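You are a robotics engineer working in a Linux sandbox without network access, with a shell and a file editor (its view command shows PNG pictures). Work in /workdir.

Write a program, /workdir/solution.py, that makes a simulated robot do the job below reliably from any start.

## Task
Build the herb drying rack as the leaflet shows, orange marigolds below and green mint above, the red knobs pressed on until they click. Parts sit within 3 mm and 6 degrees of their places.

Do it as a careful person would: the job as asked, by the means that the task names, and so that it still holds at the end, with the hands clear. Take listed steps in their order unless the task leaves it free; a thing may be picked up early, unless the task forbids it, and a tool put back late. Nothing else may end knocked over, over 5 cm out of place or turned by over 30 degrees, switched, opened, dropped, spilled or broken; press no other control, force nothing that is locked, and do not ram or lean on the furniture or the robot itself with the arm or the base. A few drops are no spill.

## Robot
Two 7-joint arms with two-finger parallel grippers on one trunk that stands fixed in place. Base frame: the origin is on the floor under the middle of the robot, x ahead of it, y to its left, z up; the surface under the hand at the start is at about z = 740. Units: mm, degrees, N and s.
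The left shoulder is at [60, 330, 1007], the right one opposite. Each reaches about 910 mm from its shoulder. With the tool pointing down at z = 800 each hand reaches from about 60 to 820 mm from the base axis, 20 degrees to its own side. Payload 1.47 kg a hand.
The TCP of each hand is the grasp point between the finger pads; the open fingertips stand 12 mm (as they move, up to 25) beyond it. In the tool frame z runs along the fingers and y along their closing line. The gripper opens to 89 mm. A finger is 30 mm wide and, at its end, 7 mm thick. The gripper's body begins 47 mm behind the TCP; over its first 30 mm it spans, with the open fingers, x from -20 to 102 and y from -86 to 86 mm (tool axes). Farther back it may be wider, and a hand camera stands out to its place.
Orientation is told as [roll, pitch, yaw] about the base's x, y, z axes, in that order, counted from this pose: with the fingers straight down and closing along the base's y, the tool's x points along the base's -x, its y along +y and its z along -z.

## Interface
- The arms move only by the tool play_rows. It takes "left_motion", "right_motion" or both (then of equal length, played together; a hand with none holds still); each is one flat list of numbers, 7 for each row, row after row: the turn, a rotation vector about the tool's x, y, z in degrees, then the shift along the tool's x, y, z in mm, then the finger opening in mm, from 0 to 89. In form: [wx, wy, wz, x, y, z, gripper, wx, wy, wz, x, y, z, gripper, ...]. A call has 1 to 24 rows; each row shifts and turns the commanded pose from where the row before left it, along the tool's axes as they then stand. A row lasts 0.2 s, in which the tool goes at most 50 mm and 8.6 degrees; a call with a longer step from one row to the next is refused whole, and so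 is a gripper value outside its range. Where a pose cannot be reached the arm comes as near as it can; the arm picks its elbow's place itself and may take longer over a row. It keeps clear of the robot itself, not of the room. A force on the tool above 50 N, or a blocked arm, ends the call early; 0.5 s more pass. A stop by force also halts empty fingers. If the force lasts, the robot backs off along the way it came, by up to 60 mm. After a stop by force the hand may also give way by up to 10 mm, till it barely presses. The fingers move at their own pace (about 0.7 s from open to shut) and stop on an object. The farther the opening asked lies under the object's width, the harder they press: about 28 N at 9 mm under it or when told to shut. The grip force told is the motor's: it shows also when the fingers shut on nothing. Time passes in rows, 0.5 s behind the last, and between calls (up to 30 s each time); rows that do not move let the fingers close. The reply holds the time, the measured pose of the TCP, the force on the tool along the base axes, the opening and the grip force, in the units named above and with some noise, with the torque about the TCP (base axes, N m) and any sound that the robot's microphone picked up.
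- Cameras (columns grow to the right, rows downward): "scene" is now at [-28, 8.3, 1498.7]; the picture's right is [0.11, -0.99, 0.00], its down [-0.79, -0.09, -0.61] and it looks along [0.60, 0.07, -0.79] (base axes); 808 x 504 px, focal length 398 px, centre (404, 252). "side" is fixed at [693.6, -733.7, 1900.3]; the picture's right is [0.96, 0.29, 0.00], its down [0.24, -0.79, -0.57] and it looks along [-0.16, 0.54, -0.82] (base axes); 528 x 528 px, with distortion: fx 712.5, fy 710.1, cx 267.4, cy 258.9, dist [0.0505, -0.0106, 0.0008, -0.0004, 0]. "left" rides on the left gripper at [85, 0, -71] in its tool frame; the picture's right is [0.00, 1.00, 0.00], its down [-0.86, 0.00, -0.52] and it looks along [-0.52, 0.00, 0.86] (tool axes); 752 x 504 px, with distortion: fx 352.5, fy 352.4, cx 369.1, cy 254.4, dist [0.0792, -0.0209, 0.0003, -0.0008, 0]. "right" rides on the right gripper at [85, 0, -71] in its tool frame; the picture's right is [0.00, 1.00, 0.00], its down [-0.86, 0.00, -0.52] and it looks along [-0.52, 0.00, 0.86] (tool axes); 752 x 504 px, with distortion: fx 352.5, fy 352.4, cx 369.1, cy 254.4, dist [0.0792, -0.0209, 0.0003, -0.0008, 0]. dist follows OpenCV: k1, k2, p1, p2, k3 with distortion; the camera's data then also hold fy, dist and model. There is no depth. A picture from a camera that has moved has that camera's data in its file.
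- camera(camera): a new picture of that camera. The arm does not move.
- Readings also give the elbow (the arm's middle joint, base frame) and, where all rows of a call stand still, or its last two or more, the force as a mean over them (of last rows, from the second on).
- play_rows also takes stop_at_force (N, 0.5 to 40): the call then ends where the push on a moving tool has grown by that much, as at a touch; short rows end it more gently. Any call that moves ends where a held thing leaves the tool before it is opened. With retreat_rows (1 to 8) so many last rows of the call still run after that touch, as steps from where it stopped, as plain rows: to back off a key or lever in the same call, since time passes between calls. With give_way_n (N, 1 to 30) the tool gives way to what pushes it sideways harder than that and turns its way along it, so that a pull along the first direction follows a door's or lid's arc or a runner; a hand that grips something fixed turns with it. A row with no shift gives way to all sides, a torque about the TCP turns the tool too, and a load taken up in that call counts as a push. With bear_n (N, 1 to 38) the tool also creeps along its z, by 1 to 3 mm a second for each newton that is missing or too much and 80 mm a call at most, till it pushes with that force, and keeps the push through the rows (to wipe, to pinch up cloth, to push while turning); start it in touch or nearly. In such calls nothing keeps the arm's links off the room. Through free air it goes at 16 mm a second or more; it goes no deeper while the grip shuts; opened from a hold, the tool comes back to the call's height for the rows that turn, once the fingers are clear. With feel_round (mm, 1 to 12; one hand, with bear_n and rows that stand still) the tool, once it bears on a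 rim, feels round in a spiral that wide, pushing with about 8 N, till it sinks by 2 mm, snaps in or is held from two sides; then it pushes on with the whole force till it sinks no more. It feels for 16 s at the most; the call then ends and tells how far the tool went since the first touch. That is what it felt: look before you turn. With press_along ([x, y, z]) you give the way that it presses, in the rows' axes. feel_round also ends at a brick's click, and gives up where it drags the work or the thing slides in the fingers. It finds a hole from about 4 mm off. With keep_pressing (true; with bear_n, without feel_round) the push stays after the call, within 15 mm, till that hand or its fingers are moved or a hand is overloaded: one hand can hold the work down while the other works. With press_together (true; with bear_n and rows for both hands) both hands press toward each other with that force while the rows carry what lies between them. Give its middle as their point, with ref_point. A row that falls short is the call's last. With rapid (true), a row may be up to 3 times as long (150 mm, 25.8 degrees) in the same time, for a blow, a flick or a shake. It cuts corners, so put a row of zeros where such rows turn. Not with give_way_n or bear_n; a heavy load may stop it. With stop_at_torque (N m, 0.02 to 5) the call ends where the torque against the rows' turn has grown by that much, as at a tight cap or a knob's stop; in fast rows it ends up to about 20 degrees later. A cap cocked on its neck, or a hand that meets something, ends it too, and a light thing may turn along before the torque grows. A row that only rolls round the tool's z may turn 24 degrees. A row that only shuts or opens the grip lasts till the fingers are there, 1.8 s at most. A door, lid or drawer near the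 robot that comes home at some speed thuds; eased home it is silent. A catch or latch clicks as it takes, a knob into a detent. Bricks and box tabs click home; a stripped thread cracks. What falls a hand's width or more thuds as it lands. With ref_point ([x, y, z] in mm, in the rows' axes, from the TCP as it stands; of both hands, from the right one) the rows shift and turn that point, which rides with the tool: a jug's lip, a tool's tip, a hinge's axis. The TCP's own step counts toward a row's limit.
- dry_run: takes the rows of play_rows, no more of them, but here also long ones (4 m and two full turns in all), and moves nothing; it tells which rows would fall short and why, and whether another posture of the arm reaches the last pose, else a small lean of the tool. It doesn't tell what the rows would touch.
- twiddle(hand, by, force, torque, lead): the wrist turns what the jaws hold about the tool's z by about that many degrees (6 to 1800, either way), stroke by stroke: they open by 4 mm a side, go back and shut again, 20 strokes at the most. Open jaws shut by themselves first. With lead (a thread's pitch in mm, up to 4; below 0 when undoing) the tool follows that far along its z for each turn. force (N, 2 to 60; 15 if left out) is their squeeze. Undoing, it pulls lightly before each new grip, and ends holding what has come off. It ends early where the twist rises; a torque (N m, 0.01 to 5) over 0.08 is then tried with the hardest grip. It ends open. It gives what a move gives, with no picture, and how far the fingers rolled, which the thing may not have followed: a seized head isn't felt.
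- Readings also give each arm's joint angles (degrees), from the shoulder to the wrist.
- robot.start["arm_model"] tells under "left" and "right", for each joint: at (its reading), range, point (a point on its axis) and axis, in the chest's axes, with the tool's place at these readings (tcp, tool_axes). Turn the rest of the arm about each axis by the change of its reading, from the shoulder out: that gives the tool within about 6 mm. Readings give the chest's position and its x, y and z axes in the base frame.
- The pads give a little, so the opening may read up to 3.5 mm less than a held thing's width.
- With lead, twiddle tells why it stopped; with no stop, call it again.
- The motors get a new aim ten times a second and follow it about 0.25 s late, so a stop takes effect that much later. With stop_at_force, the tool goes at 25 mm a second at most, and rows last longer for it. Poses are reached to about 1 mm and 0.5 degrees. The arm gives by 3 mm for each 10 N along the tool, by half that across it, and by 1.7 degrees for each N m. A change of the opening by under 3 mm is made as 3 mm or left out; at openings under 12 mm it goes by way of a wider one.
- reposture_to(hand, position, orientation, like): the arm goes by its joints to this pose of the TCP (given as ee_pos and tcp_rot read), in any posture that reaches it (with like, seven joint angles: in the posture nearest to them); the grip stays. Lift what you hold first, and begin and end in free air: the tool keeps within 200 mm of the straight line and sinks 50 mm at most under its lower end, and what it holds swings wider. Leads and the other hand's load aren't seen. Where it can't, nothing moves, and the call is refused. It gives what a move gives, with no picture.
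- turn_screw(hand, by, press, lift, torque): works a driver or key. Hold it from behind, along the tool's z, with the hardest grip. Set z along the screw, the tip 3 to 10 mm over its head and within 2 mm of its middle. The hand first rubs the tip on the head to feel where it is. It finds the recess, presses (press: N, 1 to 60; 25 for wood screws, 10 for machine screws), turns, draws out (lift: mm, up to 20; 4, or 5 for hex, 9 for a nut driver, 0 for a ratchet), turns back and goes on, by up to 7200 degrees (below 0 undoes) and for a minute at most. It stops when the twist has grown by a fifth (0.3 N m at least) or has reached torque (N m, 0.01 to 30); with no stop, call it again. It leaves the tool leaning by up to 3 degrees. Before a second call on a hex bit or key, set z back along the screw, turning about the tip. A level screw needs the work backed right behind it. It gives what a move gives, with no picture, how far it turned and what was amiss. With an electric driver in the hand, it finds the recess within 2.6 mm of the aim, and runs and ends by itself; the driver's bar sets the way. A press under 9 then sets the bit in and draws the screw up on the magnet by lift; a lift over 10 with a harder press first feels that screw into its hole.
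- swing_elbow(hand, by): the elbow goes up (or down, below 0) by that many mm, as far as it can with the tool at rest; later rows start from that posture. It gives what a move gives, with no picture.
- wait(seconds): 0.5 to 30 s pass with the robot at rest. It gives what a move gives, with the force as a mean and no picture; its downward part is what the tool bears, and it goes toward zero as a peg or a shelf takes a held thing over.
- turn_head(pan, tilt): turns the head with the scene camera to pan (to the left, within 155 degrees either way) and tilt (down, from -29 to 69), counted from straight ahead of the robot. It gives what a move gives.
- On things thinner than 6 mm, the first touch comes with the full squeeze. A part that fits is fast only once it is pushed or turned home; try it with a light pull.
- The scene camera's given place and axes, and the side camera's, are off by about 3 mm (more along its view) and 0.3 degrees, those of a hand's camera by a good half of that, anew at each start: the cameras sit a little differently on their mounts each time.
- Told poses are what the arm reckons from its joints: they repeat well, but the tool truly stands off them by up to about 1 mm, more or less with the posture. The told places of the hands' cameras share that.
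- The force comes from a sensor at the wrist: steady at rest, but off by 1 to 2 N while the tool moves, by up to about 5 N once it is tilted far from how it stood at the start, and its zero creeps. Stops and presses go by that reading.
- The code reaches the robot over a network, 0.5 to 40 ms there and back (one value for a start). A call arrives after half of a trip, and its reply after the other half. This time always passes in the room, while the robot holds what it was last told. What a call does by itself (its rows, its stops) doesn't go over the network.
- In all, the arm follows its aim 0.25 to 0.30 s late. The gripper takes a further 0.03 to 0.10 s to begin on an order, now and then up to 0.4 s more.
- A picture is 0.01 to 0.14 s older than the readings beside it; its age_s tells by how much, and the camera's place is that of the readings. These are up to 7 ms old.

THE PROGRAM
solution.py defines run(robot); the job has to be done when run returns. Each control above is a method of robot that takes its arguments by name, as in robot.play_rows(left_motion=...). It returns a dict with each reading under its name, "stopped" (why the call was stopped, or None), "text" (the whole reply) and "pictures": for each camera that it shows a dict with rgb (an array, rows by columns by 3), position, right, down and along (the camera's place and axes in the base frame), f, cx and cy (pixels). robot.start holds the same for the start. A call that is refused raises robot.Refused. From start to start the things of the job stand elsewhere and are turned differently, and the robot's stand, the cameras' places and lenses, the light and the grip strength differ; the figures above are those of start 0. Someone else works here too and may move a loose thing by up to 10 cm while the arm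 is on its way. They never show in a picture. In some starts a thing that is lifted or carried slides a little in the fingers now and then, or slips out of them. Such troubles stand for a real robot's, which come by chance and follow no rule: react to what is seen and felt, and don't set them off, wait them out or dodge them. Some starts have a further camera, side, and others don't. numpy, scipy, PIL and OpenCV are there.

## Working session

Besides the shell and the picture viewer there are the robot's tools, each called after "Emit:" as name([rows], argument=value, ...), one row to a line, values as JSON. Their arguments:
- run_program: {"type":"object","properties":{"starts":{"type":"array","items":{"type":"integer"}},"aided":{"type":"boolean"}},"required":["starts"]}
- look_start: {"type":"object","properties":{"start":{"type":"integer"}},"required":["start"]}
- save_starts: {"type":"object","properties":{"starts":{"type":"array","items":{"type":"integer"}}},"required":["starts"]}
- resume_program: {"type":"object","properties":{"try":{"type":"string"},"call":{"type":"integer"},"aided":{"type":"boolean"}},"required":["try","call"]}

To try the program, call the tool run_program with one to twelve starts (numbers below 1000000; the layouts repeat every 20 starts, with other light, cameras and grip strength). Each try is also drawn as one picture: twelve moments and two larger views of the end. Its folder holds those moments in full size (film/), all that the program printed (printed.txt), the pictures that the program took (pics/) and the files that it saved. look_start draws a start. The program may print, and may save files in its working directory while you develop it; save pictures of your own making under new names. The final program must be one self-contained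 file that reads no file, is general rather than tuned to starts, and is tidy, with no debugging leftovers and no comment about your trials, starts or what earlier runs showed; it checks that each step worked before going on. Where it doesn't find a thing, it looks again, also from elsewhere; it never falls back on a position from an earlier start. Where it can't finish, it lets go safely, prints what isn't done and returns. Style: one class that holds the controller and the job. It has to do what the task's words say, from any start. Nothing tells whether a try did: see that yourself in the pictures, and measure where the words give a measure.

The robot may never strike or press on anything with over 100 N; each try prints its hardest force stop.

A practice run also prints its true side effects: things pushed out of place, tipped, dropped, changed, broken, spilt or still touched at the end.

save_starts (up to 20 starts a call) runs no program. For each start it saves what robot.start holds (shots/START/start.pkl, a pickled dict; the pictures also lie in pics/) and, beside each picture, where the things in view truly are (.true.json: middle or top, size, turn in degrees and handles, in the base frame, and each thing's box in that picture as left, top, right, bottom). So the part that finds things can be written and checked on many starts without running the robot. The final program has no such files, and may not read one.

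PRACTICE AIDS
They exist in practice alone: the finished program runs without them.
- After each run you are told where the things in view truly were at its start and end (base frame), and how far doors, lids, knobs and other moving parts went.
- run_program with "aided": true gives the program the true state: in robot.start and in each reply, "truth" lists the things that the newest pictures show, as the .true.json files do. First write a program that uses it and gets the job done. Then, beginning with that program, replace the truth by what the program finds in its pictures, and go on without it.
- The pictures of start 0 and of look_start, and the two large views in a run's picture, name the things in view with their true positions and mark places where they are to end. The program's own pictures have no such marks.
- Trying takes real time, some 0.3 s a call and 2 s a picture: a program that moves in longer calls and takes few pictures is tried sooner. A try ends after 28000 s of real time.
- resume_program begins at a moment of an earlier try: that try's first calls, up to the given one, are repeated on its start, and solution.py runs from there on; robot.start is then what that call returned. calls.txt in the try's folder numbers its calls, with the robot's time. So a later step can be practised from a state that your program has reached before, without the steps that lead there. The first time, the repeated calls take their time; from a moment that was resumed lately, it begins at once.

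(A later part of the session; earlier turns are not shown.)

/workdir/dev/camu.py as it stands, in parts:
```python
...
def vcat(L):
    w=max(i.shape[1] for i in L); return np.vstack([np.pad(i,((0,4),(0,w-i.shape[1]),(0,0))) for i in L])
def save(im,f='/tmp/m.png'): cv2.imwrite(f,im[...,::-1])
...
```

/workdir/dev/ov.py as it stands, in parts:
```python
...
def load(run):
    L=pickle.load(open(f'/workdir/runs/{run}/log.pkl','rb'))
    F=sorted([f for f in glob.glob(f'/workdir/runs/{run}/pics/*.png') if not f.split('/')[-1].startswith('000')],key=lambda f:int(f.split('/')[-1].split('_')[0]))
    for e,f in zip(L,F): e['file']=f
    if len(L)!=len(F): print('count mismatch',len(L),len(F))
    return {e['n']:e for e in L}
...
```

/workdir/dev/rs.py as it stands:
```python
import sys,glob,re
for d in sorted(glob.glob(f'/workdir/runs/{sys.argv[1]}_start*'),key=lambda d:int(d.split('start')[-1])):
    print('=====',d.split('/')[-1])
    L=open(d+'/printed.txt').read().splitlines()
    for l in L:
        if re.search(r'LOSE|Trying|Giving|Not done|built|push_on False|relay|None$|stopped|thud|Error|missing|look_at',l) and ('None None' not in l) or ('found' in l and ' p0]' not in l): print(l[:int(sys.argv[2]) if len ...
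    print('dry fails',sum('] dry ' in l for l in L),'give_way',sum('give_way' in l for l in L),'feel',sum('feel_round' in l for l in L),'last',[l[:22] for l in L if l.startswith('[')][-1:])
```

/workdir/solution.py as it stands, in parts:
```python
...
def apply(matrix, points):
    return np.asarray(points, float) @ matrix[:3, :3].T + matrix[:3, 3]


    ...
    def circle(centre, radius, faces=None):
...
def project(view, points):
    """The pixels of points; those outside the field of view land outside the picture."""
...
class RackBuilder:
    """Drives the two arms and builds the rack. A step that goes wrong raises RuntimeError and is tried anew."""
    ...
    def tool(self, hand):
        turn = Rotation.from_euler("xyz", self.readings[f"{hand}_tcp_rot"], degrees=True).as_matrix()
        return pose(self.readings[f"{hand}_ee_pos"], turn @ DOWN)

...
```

```bash
cd /workdir; python3 dev/rs.py 010 | head -230
```

```text
===== 010_start1
[0s r13 p0] missing ['knob', 'short', 'long'] [0.84, 0.96, 0.96, 0.74, 0.83, 0.96, 0.95, 1.0, 0.96, 0.99, 0.91, 0.93]
[13s r27 p1] look_at (330, 420) left [ 323.1  459.3 1060.2]
[13s r28 p1] found knob [283.2  69.9 740. ] sl0.0 yaw0.0 ERR[-2.8  4.9  0. ] tt0
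[13s r28 p1] found short [334.1  69.1 740. ] sl0.0 yaw0.0 ERR[-2.9  1.1  0.5] tt0
[13s r28 p1] found long [ 365.  -261.3  740. ] sl0.0 yaw0.0 ERR[-2.  -6.3  0. ] tt0
[132s r261 p24] LOSE marigold [636.8 386.1 740. ] sl0.0 yaw84.9
Trying again: a marigold screen is not where it was.
[134s r263 p24] missing ['marigold'] []
[137s r269 p25] look_at [636.8 386.1] left [ 643.8  346.6 1059.9]
[137s r270 p25] found marigold [639.3 384.8 740. ] sl0.0 yaw84.9 ERR[ 2.3 -0.2 -0. ] tt0 dyaw-0.1
Trying again: the mint screen and its place are not both in sight.
[288s r623 p57]   play right {'stop_at_force': 4} [588.2, -213.8, 773.9] F [0.0, -0.2, -0.3] w 14.0 stopped in row 11 (right hand): the force on the tool changed by as mu
[303s r645 p61] LOSE mint [ 589.4 -213.6  740. ] sl0.0 yaw107.7
Trying again: a mint screen is not where it was.
[305s r649 p61] missing ['mint'] []
[307s r653 p62] look_at [ 589.4 -213.6] right [ 626.9 -200.2 1060.2]
[307s r654 p62] found mint [ 589.3 -211.2  740. ] sl0.0 yaw108.1 ERR[3.3 3.8 0. ] tt0 dyaw0.1
Trying again: the mint screen and its place are not both in sight.
[333s r711 p67]   play right {'stop_at_force': 4} [589.9, -213.5, 773.8] F [0.1, 0.1, -0.3] w 14.0 stopped in row 12 (right hand): the force on the tool changed by as muc
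[348s r733 p71] LOSE mint [ 590.1 -213.1  740. ] sl0.0 yaw107.8
Trying again: a mint screen is not where it was.
[350s r736 p71] missing ['mint'] []
[352s r740 p72] look_at [ 590.1 -213.1] right [ 627.6 -199.2 1059.9]
[352s r741 p72] found mint [ 590.1 -211.1  740. ] sl0.0 yaw108.1 ERR[3.1 2.9 0. ] tt0 dyaw0.1
[403s r871 p80] LOSE mint [551.2 119.  902.5] sl0.3 yaw-164.2
Trying again: a mint screen is not on its seat.
[404s r872 p80] missing ['mint'] []
[411s r883 p81] look_at [551.2 119. ] left [ 520.8   93.  1060.4]
[411s r884 p81] missing ['mint'] [0.49, 0.34]
[416s r892 p82] LOSE knob [400.2 201.3 740. ] sl0.0 yaw-0.0
[416s r892 p82] look_at [551.2 119. ] left [ 591.4  119.2 1060.4]
[416s r893 p82] missing ['mint', 'knob'] [0.57]
[421s r901 p83] look_at [551.2 119. ] left [ 520.8   93.2 1060.2]
[421s r903 p83] missing ['mint', 'knob'] [0.42, 0.45, 0.49, 0.43, 0.33]
[426s r910 p84] look_at (330, 420) left [ 322.9  380.5 1060.1]
[426s r912 p84] missing ['mint', 'knob'] [0.41, 0.45, 0.49, 0.33]
[432s r922 p85] look_at (330, -270) right [ 299.3 -244.2 1059.9]
[432s r929 p85] missing ['mint', 'knob'] [0.41, 0.45, 0.49, 0.33]
[442s r939 p86] look_at (330, 80) right [ 289.9   80.1 1060.2]
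[442s r949 p86] found knob [398.3 198.6 740. ] sl0.0 yaw0.0 ERR[-0.7 -0.4  0. ] tt0
[442s r949 p86] missing ['mint'] [0.78]
[458s r965 p87] look_at (600, 430) left [ 579.7  395.9 1060.1]
[458s r974 p87] missing ['mint'] []
[474s r987 p88] look_at (600, -280) right [ 580.  -245.7 1060.1]
[474s r995 p88] missing ['mint'] []
[489s r1011 p89] look_at (560, 80) left [ 680.2  288.  1000. ]
[489s r1021 p89] missing ['mint'] []
[502s r1031 p90] look_at (420, 600) left [ 413.2  639.4 1059.8]
[502s r1043 p90] missing ['mint'] []
[521s r1060 p91] look_at (420, -480) right [ 412.8 -440.8 1059.8]
[521s r1069 p91] missing ['mint'] []
[538s r1085 p92] look_at (330, 420) left [ 310.1  454.6 1059.8]
[538s r1096 p92] missing ['mint'] []
[561s r1125 p93] look_at (330, -270) right [ 104.5 -187.9 1060. ]
[561s r1134 p93] missing ['mint'] []
[573s r1145 p94] look_at (330, 80) right [ 146.2  234.3 1060.2]
[573s r1155 p94] missing ['mint'] []
[592s r1174 p95] look_at (600, 430) left [ 607.1  469.5 1059.9]
[592s r1180 p95] missing ['mint'] []
[607s r1194 p96] LOSE knob [360.3 426.6 740. ] sl0.0 yaw0.0
[607s r1194 p96] look_at (600, -280) right [ 637.4 -294.  1060.4]
[607s r1194 p96] missing ['mint', 'knob'] []
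[615s r1202 p97] look_at (560, 80) left [ 529.7   54.5 1060.2]
[615s r1205 p97] found knob [365.  422.7 740. ] sl0.0 yaw0.0 ERR[ 2.  -2.3  0. ] tt0
[615s r1205 p97] missing ['mint'] [0.45, 0.52, 0.51, 0.41, 0.96]
[622s r1212 p98] look_at (420, 600) left [ 427.   560.7 1060.2]
[622s r1216 p98] missing ['mint'] [0.45, 0.52, 0.51, 0.41]
[628s r1223 p99] look_at (420, -480) right [ 413.2 -440.3 1059.8]
[628s r1230 p99] missing ['mint'] [0.45, 0.52, 0.51, 0.15]
Giving up: the mint screen is nowhere to be seen.
Not done: a mint screen is not on; a knob is not on; a knob is not on; a knob is not on; a knob is not on.
dry fails 3 give_way 1 feel 0 last ['[628s r1230 p99] missi']
===== 010_start2
[0s r13 p0] missing ['short', 'short'] [0.93, 0.97, 0.96, 1.0, 0.92, 0.84, 1.0, 0.97, 0.92, 0.97, 0.94, 0.97, 0.97]
[19s r35 p1] look_at (330, 420) left [ 337.1  459.3 1060.1]
[19s r36 p1] found short [341.3 293.8 740. ] sl0.0 yaw0.0 ERR[0.3 0.8 0.5] tt0
[19s r36 p1] found short [272.9  55.8 740. ] sl0.0 yaw-0.0 ERR[-0.1  3.8  0.5] tt0
[41s r76 p5]   push_on False left 15.1 xy [1.2 1.1]
[345s r746 p64] LOSE knob [357.1 -51.7 740. ] sl0.0 yaw-75.0
Trying again: a knob is not where it was.
[347s r749 p64] found knob [ 356.2 -104.3  740. ] sl0.0 yaw0.0 ERR[-2.8 -3.3  0. ] tt0
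[360s r774 p67] LOSE knob [614.4 -43.8 740. ] sl0.0 yaw-90.0
Trying again: the fingers missed a knob.
[364s r780 p67] missing ['knob'] []
[366s r785 p68] look_at [614.4 -43.8] right [583.8 -18.1 999.9]
[366s r785 p68] missing ['knob'] []
[374s r796 p69] look_at [614.4 -43.8] right [ 621.5  -83.2 1000.1]
[374s r796 p69] found knob [624.2 -44.5 756.6] sl0.0 yaw-0.0 ERR[ 4.2 -5.5 16.6] tt0
[384s r817 p70] LOSE knob [624.2 -44.5 756.6] sl0.0 yaw90.0
Trying again: a knob is not where it was.
[385s r819 p70] missing ['knob'] []
[386s r822 p71] look_at [624.2 -44.5] right [617.1 -84.  999.9]
[386s r823 p71] missing ['knob'] [0.48, 0.51]
[394s r833 p72] look_at [624.2 -44.5] right [593.6 -19.  999.8]
[394s r834 p72] found knob [622.5 -45.2 756.6] sl0.0 yaw-0.0 ERR[ 2.5 -6.2 16.6] tt0
[402s r847 p73] LOSE knob [622.5 -45.2 756.6] sl0.0 yaw-15.0
Trying again: a knob is not where it was.
[402s r848 p73] missing ['knob'] []
[404s r852 p74] look_at [622.5 -45.2] right [ 591.9  -19.6 1000.1]
[404s r853 p74] missing ['knob'] []
[411s r863 p75] look_at [622.5 -45.2] right [629.6 -84.7 999.8]
[411s r863 p75] found knob [623.6 -41.3 746.8] sl3.0 yaw2.8 ERR[ 4.  -1.7  6.7] tt0
[433s r917 p80]   push_on False left 9.8 xy [1.5 0.9]
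[468s r983 p86] LOSE knob [622.6 -37.2 746.8] sl3.0 yaw92.8
Trying again: the fingers missed a knob.
[472s r988 p86] missing ['knob'] []
[473s r991 p87] look_at [622.6 -37.2] right [ 615.8  -76.5 1000.3]
[473s r992 p87] missing ['knob'] [0.53, 0.53]
[482s r1000 p88] look_at [622.6 -37.2] right [ 491.1   10.7 1060. ]
[482s r1001 p88] found knob [624.5 -41.  770.4] sl162.7 yaw-1.5 ERR[ 3.3 -0.3  3. ] tt0
[482s r1001 p88] PLAN knob [624.5 -41.  770.4] seat None
[516s r1066 p94] PLAN knob [624.5 -41.  770.4] seat None
[516s r1067 p94] PLAN knob [624.5 -41.  770.4] relay None
[516s r1067 p94] PLAN knob [624.5 -41.  770.4] relay None
Giving up: no arm can bring a knob to its place.
Not done: a knob is not on.
dry fails 0 give_way 3 feel 0 last ['[516s r1067 p94] PLAN ']
===== 010_start3
[0s r5 p0] missing ['knob', 'knob', 'short', 'short', 'short', 'long', 'long'] [0.86, 0.98, 0.97, 0.78, 1.0, 0.98, 0.97, 0.96]
[10s r19 p1] look_at (330, 420) left [ 198.5  467.7 1060. ]
[10s r22 p1] found knob [338.6  -1.9 740. ] sl0.0 yaw-0.0 ERR[-1.4 -8.9  0. ] tt0
[10s r22 p1] found knob [275.  198.4 740. ] sl0.0 yaw-0.0 ERR[-3.  -5.6  0. ] tt0
[10s r22 p1] found short [274.9 403.8 740. ] sl0.0 yaw-0.0 ERR[-2.  -2.2  0.5] tt0
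[10s r22 p1] found long [355.5 491.8 740. ] sl0.0 yaw0.0 ERR[-2.5 -1.2  0. ] tt0
[10s r22 p1] missing ['short', 'short', 'long'] [1.0, 0.96, 0.95, 1.0]
[23s r39 p2] look_at (330, -270) right [ 299.2 -244.2 1059.8]
[23s r40 p2] found short [ 317.7 -100.5  740. ] sl0.0 yaw0.0 ERR[-0.3  0.5  0.5] tt0
[23s r40 p2] found long [ 297.9 -168.6  740. ] sl0.0 yaw-0.0 ERR[-0.1  0.4  0. ] tt0
[23s r40 p2] missing ['short'] [0.95, 0.99]
[27s r47 p3] look_at (330, 80) right [ 292.3   93.8 1060.1]
[27s r48 p3] found short [342.2 219.2 740. ] sl0.0 yaw0.0 ERR[-1.8  1.2  0.5] tt0
[111s r213 p18] LOSE short [568.6  15.6 773.8] sl0.8 yaw-34.4
Trying again: a short post is not on its seat.
[112s r215 p18] missing ['short'] []
[114s r219 p19] look_at [568.6  15.6] right [ 437.2   63.4 1060. ]
[114s r219 p19] missing ['short'] []
[121s r230 p20] look_at [568.6  15.6] right [ 588.5  -18.9 1000.4]
[121s r230 p20] missing ['short'] []
[125s r236 p21] look_at [568.6  15.6] right [ 610.3 -220.6 1060.1]
[125s r237 p21] missing ['short'] []
[133s r249 p22] look_at (330, 420) left [ 350.2  385.3 1059.8]
[133s r251 p22] missing ['short'] []
[138s r259 p23] look_at (330, -270) right [ 299.2 -244.3 1060. ]
[138s r262 p23] found short [ 626.4 -186.8  751. ] sl90.0 yaw177.5 ERR[-2.5  0.3  1. ] tt90
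[138s r262 p23] PLAN short [ 626.4 -186.8  751. ] seat None
[159s r302 p26]   play left {'stop_at_force': 8} [469.4, 204.1, 828.7] F [0.0, 0.5, 0.6] w 20.9 stopped in row 2 (left hand): the force on the tool changed by as much as 
Trying again: the left hand was stopped: stopped in row 2 (left hand): the force on the tool changed by as much as was asked; the commanded pose now lies on the row's lin
[170s r324 p27]   play left {'stop_at_force': 4} [282.3, 404.1, 791.7] F [0.0, -0.1, 0.1] w 20.9 stopped in row 9 (left hand): the force on the tool changed by as much as
[176s r331 p28] PLAN short [ 626.4 -186.8  751. ] seat None
[195s r373 p32]   push_on False left 18.2 xy [ 1.7 -1.6]
[235s r452 p37] LOSE short [469.5 203.9 760.6] sl0.2 yaw130.5
Trying again: a short post is not on its seat.
[236s r453 p37] missing ['short'] []
[237s r457 p38] look_at [469.5 203.9] left [ 500.2  178.2 1059.9]
[237s r457 p38] found short [470.5 203.1 762. ] sl0.0 yaw0.0 ERR[ 1.5 -1.9  0.5] tt0
[256s r498 p43] PLAN short [ 626.4 -186.8  751. ] seat None
[256s r499 p43] PLAN short [ 626.4 -186.8  751. ] relay None
[256s r499 p43] PLAN short [ 626.4 -186.8  751. ] relay None
Giving up: no arm can bring a short post to its place.
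Not done: a short post is not on; a marigold screen is not on; a long post is not on; a long post is not on; a long post is not on; a long post is not on; a mint screen i
dry fails 0 give_way 3 feel 0 last ['[256s r499 p43] PLAN s']
===== 010_start6
[102s r220 p20] PLAN marigold [826.6 453.7 740. ] seat None
[102s r223 p20] PLAN marigold [826.6 453.7 740. ] relay left cost 9.5 to [460. 330. 740.] twist 87>162 lean 0>0 w10
[114s r241 p23] LOSE marigold [827.  458.1 740. ] sl0.0 yaw-173.8
Trying again: a marigold screen is not where it was.
[116s r244 p23] missing ['marigold'] []
[118s r249 p24] look_at [827.  458.1] left [ 643.1  304.1 1060. ]
[118s r249 p24] found marigold [825.  456.9 740. ] sl0.0 yaw6.4 ERR[-1.  -3.1  0. ] tt0 dyaw0.4
[118s r249 p24] PLAN marigold [825.  456.9 740. ] seat None
[118s r253 p24] PLAN marigold [825.  456.9 740. ] relay left cost 9.5 to [460. 330. 740.] twist 87>162 lean 0>0 w10
[128s r269 p27] LOSE marigold [827.  457.5 740. ] sl0.0 yaw-173.9
Trying again: a marigold screen is not where it was.
[131s r272 p27] missing ['marigold'] []
[133s r277 p28] look_at [827.  457.5] left [ 643.1  303.1 1060.1]
[133s r277 p28] found marigold [826.2 455.2 740. ] sl0.0 yaw6.3 ERR[ 0.2 -4.8  0. ] tt0 dyaw0.3
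[133s r277 p28] PLAN marigold [826.2 455.2 740. ] seat None
[133s r281 p28] PLAN marigold [826.2 455.2 740. ] relay left cost 9.5 to [460. 330. 740.] twist 87>162 lean 0>0 w10
[156s r330 p32]   play left {'stop_at_force': 4} [414.5, 253.9, 771.0] F [0.4, 0.3, 0.3] w 9.9 stopped in row 10 (left hand): the force on the tool changed by as much as 
[169s r352 p36] LOSE marigold [460.1 329.4 740. ] sl0.0 yaw60.0
Trying again: a marigold screen is not where it was.
[171s r355 p36] missing ['marigold'] []
[173s r359 p37] look_at [460.1 329.4] left [ 490.7  304.1 1059.9]
[173s r359 p37] found marigold [460.9 329.8 740. ] sl0.0 yaw60.0 ERR[ 2.9 -1.2  0. ] tt0 dyaw0.0
[181s r376 p40] LOSE marigold [459.9 329.1 740. ] sl0.0 yaw59.9
Trying again: a marigold screen is not where it was.
[183s r379 p40] missing ['marigold'] []
[185s r383 p41] look_at [459.9 329.1] left [ 490.5  303.5 1059.9]
[185s r384 p41] found marigold [461.2 330.  740. ] sl0.0 yaw60.0 ERR[ 3.2 -1.   0. ] tt0 dyaw0.0
[194s r404 p44] LOSE marigold [460.2 329.8 740. ] sl0.0 yaw60.0
Trying again: a marigold screen is not where it was.
[196s r407 p44] missing ['marigold'] []
[198s r413 p45] look_at [460.2 329.8] left [ 490.8  304.1 1059.9]
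[198s r414 p45] found marigold [460.9 329.6 740. ] sl0.0 yaw59.9 ERR[ 2.9 -1.4 -0. ] tt0 dyaw-0.1
[208s r434 p48] LOSE marigold [460.  329.7 740. ] sl0.0 yaw59.9
Trying again: a marigold screen is not where it was.
[210s r437 p48] missing ['marigold'] []
[212s r441 p49] look_at [460.  329.7] left [ 490.5  304.2 1060.1]
[212s r442 p49] found marigold [460.7 330.3 740. ] sl0.0 yaw60.0 ERR[ 2.7 -0.7  0. ] tt0 dyaw0.0
[221s r461 p52] LOSE marigold [460.1 329.3 740. ] sl0.0 yaw59.9
Trying again: a marigold screen is not where it was.
[223s r463 p52] missing ['marigold'] []
[224s r467 p53] look_at [460.1 329.3] left [ 490.9  304.  1060.4]
[224s r468 p53] found marigold [461.1 330.8 740. ] sl0.0 yaw60.1 ERR[ 3.1 -0.2  0. ] tt0 dyaw0.1
[233s r487 p56] LOSE marigold [460.1 329.6 740. ] sl0.0 yaw60.0
Trying again: a marigold screen is not where it was.
[236s r490 p56] missing ['marigold'] []
[237s r495 p57] look_at [460.1 329.6] left [ 490.8  303.8 1060.1]
[237s r495 p57] found marigold [459.7 328.1 740. ] sl0.0 yaw59.8 ERR[ 1.7 -2.9  0. ] tt0 dyaw-0.2
Trying again: the left hand does not get to where it should.
[362s r760 p82]   play left {'stop_at_force': 4} [391.7, -101.5, 812.5] F [0.2, 0.3, 1.1] w 20.8 stopped in row 13 (left hand): the force on the tool changed by as much a
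Trying again: the mint screen and its place are not both in sight.
[427s r891 p93]   play right {'stop_at_force': 4} [691.8, -166.7, 776.2] F [0.0, 0.1, 1.1] w 14.0 stopped in row 13 (right hand): the force on the tool changed by as much
Trying again: the mint screen and its place are not both in sight.
[463s r952 p99]   play right {'stop_at_force': 4} [691.1, -166.1, 775.0] F [0.8, 0.7, 0.5] w 14.0 stopped in row 12 (right hand): the force on the tool changed by as much
Trying again: the mint screen and its place are not both in sight.
[498s r1006 p105]   play right {'stop_at_force': 4} [692.2, -165.1, 775.2] F [1.0, 0.9, 0.3] w 14.0 stopped in row 13 (right hand): the force on the tool changed by as mu
Trying again: the mint screen and its place are not both in sight.
[531s r1060 p111]   play right {'stop_at_force': 4} [691.7, -164.9, 775.9] F [1.1, 0.5, 1.1] w 14.0 stopped in row 13 (right hand): the force on the tool changed by as mu
Trying again: the mint screen and its place are not both in sight.
[567s r1115 p117]   play right {'stop_at_force': 4} [692.7, -164.2, 775.1] F [0.5, 0.3, 1.2] w 14.0 stopped in row 11 (right hand): the force on the tool changed by as mu
Trying again: the mint screen and its place are not both in sight.
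[604s r1173 p123]   play right {'stop_at_force': 4} [692.4, -164.7, 775.5] F [0.9, 1.0, 0.8] w 14.0 stopped in row 12 (right hand): the force on the tool changed by as mu
Trying again: the mint screen and its place are not both in sight.
[639s r1226 p129]   play right {'stop_at_force': 4} [692.5, -164.0, 775.2] F [0.8, 0.3, 1.3] w 14.0 stopped in row 12 (right hand): the force on the tool changed by as mu
Trying again: the mint screen and its place are not both in sight.
[672s r1278 p135]   play right {'stop_at_force': 4} [694.2, -163.1, 775.2] F [1.7, 0.1, -0.2] w 14.0 stopped in row 13 (right hand): the force on the tool changed by as m
Trying again: the mint screen and its place are not both in sight.
[706s r1331 p141]   play right {'stop_at_force': 4} [693.3, -163.0, 775.7] F [1.0, 0.6, 1.0] w 14.0 stopped in row 13 (right hand): the force on the tool changed by as muTraceback (most recent call last):
  File "/workdir/dev/rs.py", line 6, in <module>
    if re.search(r'LOSE|Trying|Giving|Not done|built|push_on False|relay|None$|stopped|thud|Error|missing|look_at',l) and ('None None' not in l) or ('found' in l and ' p0]' not in l): print(l[:int(sys.argv[2]) if len(sys.argv)>2 else 170])
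                                                                                                                                                                                        ~~~~~^^^^^^^^^^^^^^^^^^^^^^^^^^^^^^^^^^^^^^^^^^^^^^^^^^
BrokenPipeError: [Errno 32] Broken pipe
```

```bash
cd /workdir && grep -n "PLAN long" runs/010_start10/printed.txt | cut -c1-150; awk '/PLAN long/{c++} c>=1 && /PLAN mint/{exit} c>=1' runs/010_start10/printed.txt | grep -v measure | cut -c1-190; grep "found leaflet" runs/010_start*/printed.txt
```

```text
103:[218s r432 p38] PLAN long [436.3 -32.1 740. ] seat right cost 0.0 to [494.7  61.5 828. ] twist 292>293 lean 0>0 w21
113:[245s r487 p43] PLAN long [513.4 347.9 740. ] seat left cost 0.0 to [592.8 246.3 828. ] twist 58>60 lean 0>0 w21
123:[264s r536 p48] PLAN long [ 405.3 -218.4  740. ] seat left cost 0.0 to [611.   73.6 828. ] twist 58>60 lean 0>0 w21
134:[291s r598 p54] PLAN long [293.9 476.3 740. ] seat left cost 1.4 to [480.1 238.2 828. ] twist 58>63 lean 0>0 w21
[218s r432 p38] PLAN long [436.3 -32.1 740. ] seat right cost 0.0 to [494.7  61.5 828. ] twist 292>293 lean 0>0 w21
[232s r457 p41]   load True [0.85, 0.74] grip [-0.1 -1.  70.2] axis[-0.6  0.8] ERR[-0.3 -0.8 -0.2] tt0
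[232s r457 p41]   rack [0.82, 0.89] [495.3  59.6 825.2] sl0.3 yaw95.8 ERR[-1.4 -2.  -3.2] tt0 dyaw0.8
[234s r470 p41]   play right {'bear_n': 7} [495.2, 61.0, 897.9] F [-2.2, -1.3, 6.4] w 20.9 None None
[237s r472 p42]   load True [0.84, 0.88] grip [ 0.8 -1.2 72.1] axis[-1.7  0.8] ERR[-0.3 -0.7 -2.2] tt0
[237s r472 p42]   push_on True left 2.5 xy [0.3 1. ]
[240s r481 p43]   rack [0.89, 0.9] [495.2  59.6 824.8] sl0.3 yaw95.8 ERR[-1.3 -2.2 -3.6] tt0 dyaw0.8
[240s r481 p43] SEATED long [0.89, 0.9, 0.93, 0.89] True ERR[-0.9 -1.5  0. ] tt0
[245s r487 p43] PLAN long [513.4 347.9 740. ] seat left cost 0.0 to [592.8 246.3 828. ] twist 58>60 lean 0>0 w21
[256s r510 p46]   load True [0.66, 0.71] grip [ 0.   0.6 70.8] axis[ 0.9 -0.3] ERR[2.  2.  0.9] tt0
[256s r510 p46]   rack [0.56, 0.83] [594.8 248.9 832. ] sl0.3 yaw95.4 ERR[0.6 1.2 3.5] tt0 dyaw0.4
[258s r524 p46]   play left {'bear_n': 7} [595.9, 250.1, 899.3] F [-0.2, 1.1, 5.3] w 20.9 None None
[261s r526 p47]   load True [0.57, 0.83] grip [-0.6  1.  71. ] axis[1.4 0.1] ERR[0.7 2.  0.3] tt1
[261s r526 p47]   push_on True left -3.5 xy [0.5 0.7]
[264s r534 p48]   rack [0.88, 0.87] [595.2 248.9 830.1] sl0.1 yaw95.2 ERR[0.2 1.  2.1] tt0 dyaw0.2
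[264s r534 p48] SEATED long [0.88, 0.87, 0.94, 0.93] True ERR[1.2 1.9 0. ] tt0
[264s r536 p48] PLAN long [ 405.3 -218.4  740. ] seat left cost 0.0 to [611.   73.6 828. ] twist 58>60 lean 0>0 w21
[283s r570 p52]   load True [0.87, 0.73] grip [-3.2  1.9 70.7] axis[ 1.2 -0.3] ERR[ 1.2  2.5 -0.5] tt0
[283s r570 p52]   rack [0.83, 0.84] [611.9  74.6 829.7] sl0.1 yaw95.4 ERR[1.  1.7 1.6] tt0 dyaw0.4
[285s r585 p52]   play left {'bear_n': 7} [611.8, 73.2, 898.3] F [-0.3, 1.2, 6.3] w 20.9 None None
[288s r587 p53]   load True [0.88, 0.84] grip [-2.7  1.5 71. ] axis[ 1.2 -0.2] ERR[ 1.3  1.9 -0.7] tt1
[288s r587 p53]   push_on True left -2.2 xy [0.5 0.8]
[291s r596 p54]   rack [0.81, 0.79] [612.   73.8 829.7] sl0.1 yaw95.3 ERR[1.2 1.  1.5] tt0 dyaw0.3
[291s r596 p54] SEATED long [0.81, 0.79, 0.98, 0.99] True ERR[2.  1.8 0. ] tt0
[291s r598 p54] PLAN long [293.9 476.3 740. ] seat left cost 1.4 to [480.1 238.2 828. ] twist 58>63 lean 0>0 w21
[305s r622 p57]   load True [0.84, 0.84] grip [-1.4  1.  70.1] axis[1.3 0.1] ERR[0.8 2.3 1. ] tt0
[305s r623 p57]   rack [0.81, 0.84] [479.8 238.8 830.5] sl0.1 yaw95.2 ERR[0.6 1.3 2.6] tt0 dyaw0.2
[308s r637 p57]   play left {'bear_n': 7} [482.1, 238.0, 899.0] F [-1.7, 1.8, 7.8] w 20.9 None None
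[311s r639 p58]   load True [0.81, 0.82] grip [-1.8  1.1 70.5] axis[2.  0.1] ERR[1.  2.5 0.5] tt1
[311s r639 p58]   push_on True left -1.7 xy [ 1.4 -0.4]
[313s r647 p59]   rack [0.78, 0.87] [480.  238.8 830.5] sl0.1 yaw95.3 ERR[0.9 1.6 2.4] tt0 dyaw0.3
[313s r647 p59] SEATED long [0.78, 0.87, 0.95, 0.95] True ERR[1.  2.8 0. ] tt0
runs/010_start1/printed.txt:[0s r13 p0] found leaflet [726.2  45.5 740. ] sl0.0 yaw-1.1 
runs/010_start10/printed.txt:[0s r12 p0] found leaflet [707.8 146.3 740. ] sl0.0 yaw3.7 
runs/010_start12/printed.txt:[0s r7 p0] found leaflet [687.4 -44.6 740. ] sl0.0 yaw1.8 
runs/010_start2/printed.txt:[0s r13 p0] found leaflet [680.4 138.9 740. ] sl0.0 yaw3.7 
runs/010_start3/printed.txt:[0s r5 p0] found leaflet [698.9  63.2 740. ] sl0.0 yaw0.4 
runs/010_start6/printed.txt:[0s r14 p0] found leaflet [824.5  45.7 740. ] sl0.0 yaw3.3 
```

```bash
cd /workdir && awk '/PLAN mint/{c++} c>=1' runs/010_start10/printed.txt | grep -v measure | cut -c1-190 | head -48
```

```text
[313s r651 p59] PLAN mint [603.4 -78.3 740. ] seat left cost 0.9 to [545.9 156.5 898. ] twist 216>205 lean 0>0 w14
[335s r687 p63]   load True [0.66, 0.71] grip [ 1.   0.3 32.3] axis[0.3 0.1] ERR[-0.6 -1.   1.8] tt0 dyaw-0.0
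[335s r687 p63]   rack [0.81, 0.87] [544.1 154.5 900.2] sl0.4 yaw95.3 ERR[ 0.1 -0.   2.2] tt0 dyaw0.3
[337s r707 p63]   play left {'bear_n': 7} [543.3, 154.6, 932.4] F [-0.6, 0.6, 5.6] w 14.0 None None
[341s r710 p64]   load True [0.77, 0.68] grip [ 1.1  0.2 31.5] axis[0.2 0.1] ERR[-0.4 -0.6  2.9] tt0 dyaw-0.6
[341s r710 p64]   push_on True left -0.1 xy [0.6 0. ]
[344s r720 p65]   rack [0.84, 0.84] [544.  154.  900.7] sl0.4 yaw95.2 ERR[-0.4 -0.2  2.7] tt0 dyaw0.2
[344s r720 p65] SEATED mint [0.84, 0.84, 0.9, 0.31] True ERR[-0.7 -0.5  0. ] tt0 dyaw0.2
[344s r730 p65] PLAN knob [482.1  12.7 740. ] seat left cost 3.3 to [610.1  72.1 914. ] twist 118>66 lean 15>15 w24
[369s r764 p69]   load False [0.42, 0.37] grip [ 5.8  0.3 31.4] axis[-15.1  -0.2] ERR[ 1.5  0.4 -0.2] tt0
Trying again: the knob and its place are not both in sight.
[371s r770 p70]   load True [0.95, 0.86] grip [ 4.7  0.8 29.3] axis[-14.5  -0.3] ERR[0.2 2.5 2.3] tt0
[379s r787 p70]   play left {'stop_at_force': 4} [479.7, 12.9, 771.7] F [-0.1, 0.2, 0.9] w 23.7 stopped in row 10 (left hand): the force on the tool changed by as much as was asked; the comm
[386s r806 p71] PLAN knob [480.1  16.1 740. ] seat left cost 4.0 to [610.1  72.1 914. ] twist 124>72 lean 30>30 w24
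[404s r831 p75]   load True [0.63, 0.63] grip [ 9.7 -0.1 29.7] axis[-34.4  -0.1] ERR[3.1 1.1 0.9] tt0
[404s r831 p75]   rack [0.86, 0.85] [610.5  73.5 916.6] sl0.2 yaw95.6 ERR[-0.2  0.7  2.5] tt0 dyaw0.6
[406s r844 p75]   play left {'bear_n': 7} [602.8, 67.2, 947.5] F [0.7, 0.0, 6.4] w 23.7 None None
[408s r846 p76]   load True [0.65, 0.69] grip [ 7.6  1.2 31.5] axis[-32.1  -0. ] ERR[4.2 3.2 0.8] tt7
[408s r846 p76]   push_on True left 1.3 xy [ 0.6 -0.6]
[412s r854 p77]   rack [0.86, 0.89] [610.2  73.1 915.9] sl0.2 yaw95.6 ERR[-1.   0.6  2.2] tt0 dyaw0.6
[415s r869 p77]   play left {'bear_n': 22, 'keep_pressing': True} [600.1, 60.5, 949.7] F [-0.4, -1.4, 20.1] w 0.0 None None
[418s r879 p77]   play left {'bear_n': 30, 'keep_pressing': True} [598.3, 56.9, 931.1] F [-5.2, -2.3, 30.2] w 0.0 None None
[420s r890 p77]   play left {'bear_n': 37, 'keep_pressing': True} [598.8, 56.1, 930.7] F [-6.5, -2.3, 38.0] w 0.0 None None
[425s r899 p77] SEATED knob [0.86, 0.89, 0.57, 0.49] False ERR[ 0.2  0.1 -2. ] tt0
[425s r906 p77] PLAN knob [374.9 252.3 740. ] seat left cost 0.9 to [593.1 248.3 914. ] twist 74>74 lean 0>0 w24
[447s r937 p81]   load True [0.84, 0.87] grip [ 0.3  0.6 31.8] axis[1.2 0.4] ERR[1.8 3.4 0. ] tt0
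[447s r937 p81]   rack [0.4, 0.37] None 
Trying again: the knob and its place are not both in sight.
[450s r942 p82]   load True [0.87, 0.89] grip [ 0.2  0.7 31.6] axis[1.1 0.4] ERR[2.3 4.  0.1] tt1
[458s r959 p82]   play left {'stop_at_force': 4} [380.8, 254.6, 772.1] F [0.0, 0.7, 0.7] w 23.7 stopped in row 10 (left hand): the force on the tool changed by as much as was asked; the comm
[464s r971 p83] PLAN knob [379.4 254.3 740. ] seat left cost 0.8 to [593.1 248.3 914. ] twist 58>59 lean 0>0 w24
[481s r992 p87]   load True [0.83, 0.83] grip [ 0.1  0.8 32.2] axis[1. 0.] ERR[1.8 3.8 0.1] tt0
[481s r992 p87]   rack [0.33, 0.38] None 
Trying again: the knob and its place are not both in sight.
[484s r998 p88]   load True [0.88, 0.87] grip [-0.4  1.2 32. ] axis[0.3 0.1] ERR[3.2 4.3 0.4] tt1
[492s r1011 p88]   play left {'stop_at_force': 4} [381.4, 252.0, 772.5] F [-0.5, 0.7, 0.9] w 23.7 stopped in row 10 (left hand): the force on the tool changed by as much as was asked; the co
[499s r1026 p89] PLAN knob [380.2 252.8 740. ] seat left cost 0.8 to [593.1 248.3 914. ] twist 59>59 lean 0>0 w24
[517s r1048 p93]   load True [0.84, 0.83] grip [ 0.8  0.9 32.7] axis[1.  0.1] ERR[2.6 3.2 0.1] tt0
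[517s r1048 p93]   rack [0.33, 0.41] None 
Trying again: the knob and its place are not both in sight.
[520s r1053 p94]   load True [0.84, 0.86] grip [ 0.5  1.1 32.6] axis[0.8 0.3] ERR[2.7 3.9 0.7] tt1
[528s r1067 p94]   play left {'stop_at_force': 4} [381.5, 251.9, 772.8] F [-0.4, 0.5, 1.0] w 23.7 stopped in row 10 (left hand): the force on the tool changed by as much as was asked; the co
[534s r1084 p95] PLAN knob [379.5 252.1 740. ] seat left cost 0.8 to [593.1 248.3 914. ] twist 59>59 lean 0>0 w24
[552s r1105 p99]   load True [0.84, 0.86] grip [-0.7  1.  32.1] axis[1.3 0.4] ERR[ 2.   3.2 -0.2] tt0
[552s r1105 p99]   rack [0.38, 0.38] None 
Trying again: the knob and its place are not both in sight.
[555s r1111 p100]   load True [0.88, 0.88] grip [-0.7  1.  32. ] axis[0.6 0.4] ERR[3.1 4.1 0.2] tt1
[563s r1127 p100]   play left {'stop_at_force': 4} [380.0, 250.7, 772.4] F [-0.4, 0.8, 0.3] w 23.7 stopped in row 10 (left hand): the force on the tool changed by as much as was asked; the c
```

```bash
cd /workdir && grep -E " p(23|24|56|61|66|78|79|80)\]" runs/010_start1/printed.txt | cut -c1-180; python3 dev/ov.py 010_start1 1 24 56 61 80
```

```text
[130s r257 p23]   measure marigold True [0.89] [636.8 386.1 740. ] sl0.0 yaw84.9 ERR[-0.2  1.1  0. ] tt0 dyaw-0.1
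[132s r261 p24]   measure marigold False [0.45] [636.8 386.1 740. ] sl0.0 yaw84.9 ERR[-0.2  1.1  0. ] tt0 dyaw-0.1
[132s r261 p24] LOSE marigold [636.8 386.1 740. ] sl0.0 yaw84.9
[134s r263 p24] missing ['marigold'] []
[278s r598 p56]   load False [0.44, 0.35] grip [ 0.   1.2 33.8] axis[ 0.3 -0. ] ERR[1.2 2.3 0.7] tt0 dyaw-0.2
[303s r645 p61]   measure mint False [0.37] [ 589.4 -213.6  740. ] sl0.0 yaw107.7 ERR[3.4 1.4 0. ] tt0 dyaw-0.3
[303s r645 p61] LOSE mint [ 589.4 -213.6  740. ] sl0.0 yaw107.7
[305s r649 p61] missing ['mint'] []
[322s r686 p66]   load False [0.4, 0.41] grip [-0.2  1.3 33.7] axis[-0.2 -0.1] ERR[0.1 3.  0.6] tt0 dyaw-0.4
[378s r804 p78]   rack [0.72, 0.8] [550.7 119.2 898.7] sl0.3 yaw15.9 ERR[-1.8  2.9  0.7] tt0 dyaw-0.1
[381s r819 p78]   play right {'bear_n': 12, 'keep_pressing': True} [551.5, 118.0, 950.1] F [-2.8, -1.3, 11.8] w 0.0 None None
[387s r828 p79]   rack [0.68, 0.7] [550.8 119.1 899. ] sl0.3 yaw15.9 ERR[-1.7  2.7  1. ] tt0 dyaw-0.1
[390s r843 p79]   play right {'bear_n': 12, 'keep_pressing': True} [551.8, 117.9, 949.8] F [-2.6, -2.3, 11.5] w 0.0 None None
[395s r849 p80]   rack [0.67, 0.74] [550.9 119.1 899.3] sl0.3 yaw15.9 ERR[-1.5  2.8  1.3] tt0 dyaw-0.1
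[397s r864 p80]   play right {'bear_n': 12, 'keep_pressing': True} [552.3, 118.1, 950.1] F [-2.6, -2.6, 11.7] w 0.0 None None
[403s r871 p80] LOSE mint [551.2 119.  902.5] sl0.3 yaw-164.2
[404s r872 p80] missing ['mint'] []
```

View /tmp/m.png

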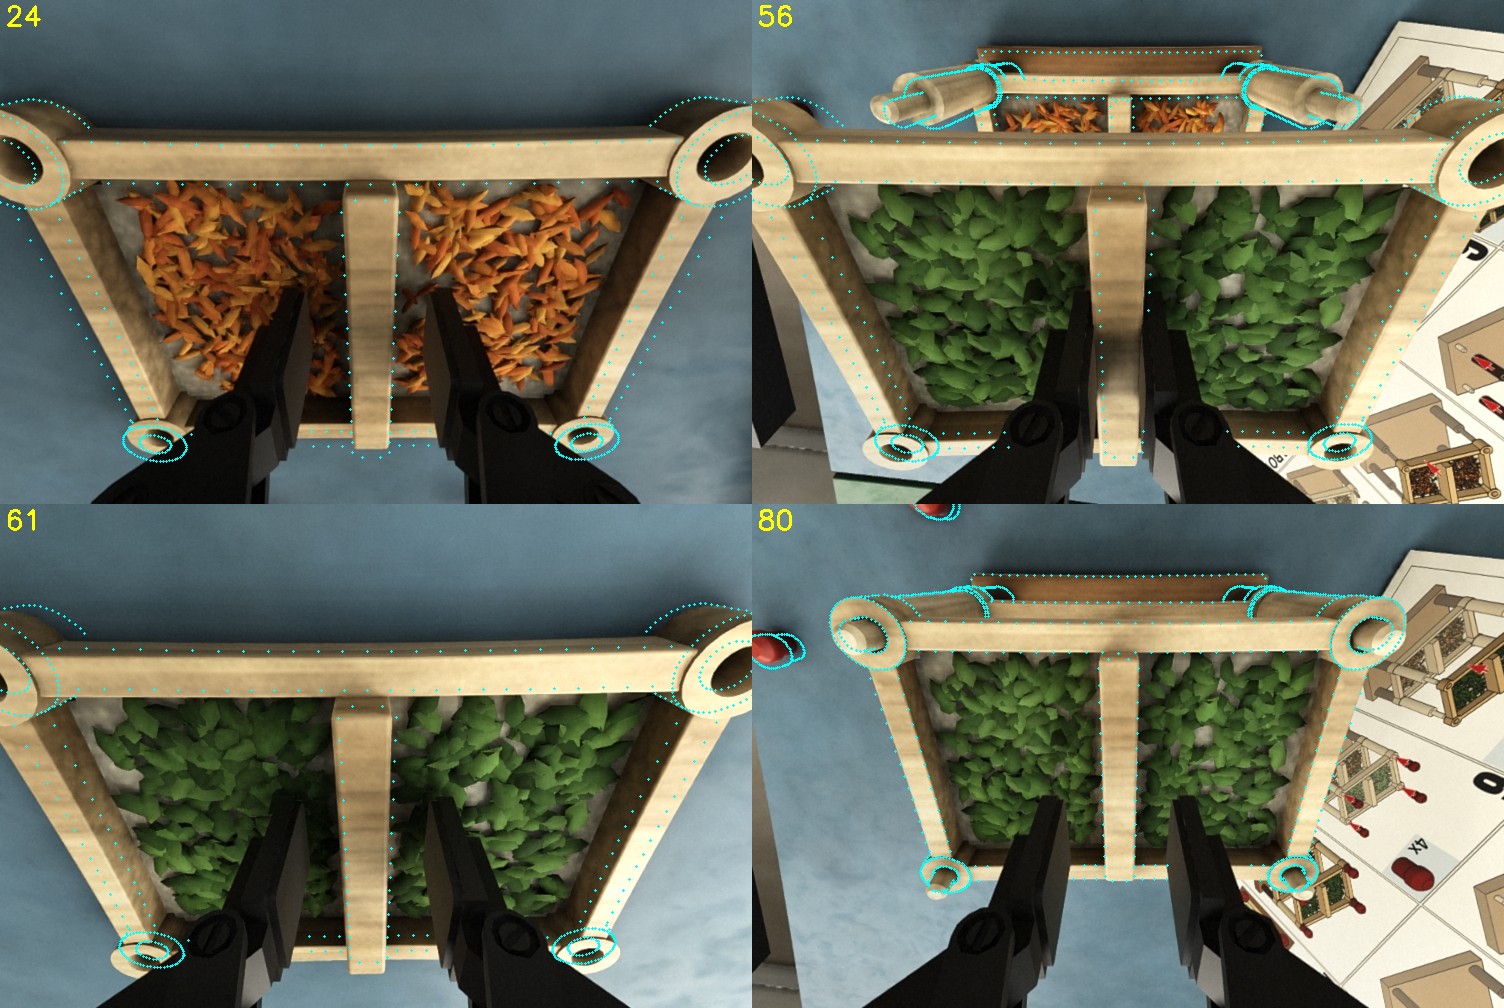

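```bash
cd /workdir && python3 - <<'E'
import sys,pickle; sys.path[:0]=['.','dev']
from solution import *
import solution as S, camu
ims=[]
for i,h in ((1,'left'),(1,'right')):
    s=pickle.load(open(f'shots/{i}/start.pkl','rb'))
    class R: start=s
    b=RackBuilder(R); v=b.views[h=='right']
    im=s['pictures'][h]['rgb']; im=(255*(im/255.)**.5).astype(np.uint8)
    x0,y0=110,250
    im=cv2.resize(im[y0:504,x0:630],None,fx=2.9,fy=2.9,interpolation=cv2.INTER_CUBIC)
    T=b.tool(h)
    for side in(-1,1):
      for x in(-15,15):
        for y in(44.4,51.4):
            P=apply(T,[(x,side*y,z) for z in np.arange(12,-30,-3.)])
            for q in project(v,P): cv2.circle(im,tuple(int(a) for a in np.rint((q-(x0,y0)+.5)*2.9-.5)),1,(0,255,255),-1)
    ims.append(im)
camu.save(camu.vcat(ims))
E
```

```text
(no output)
```

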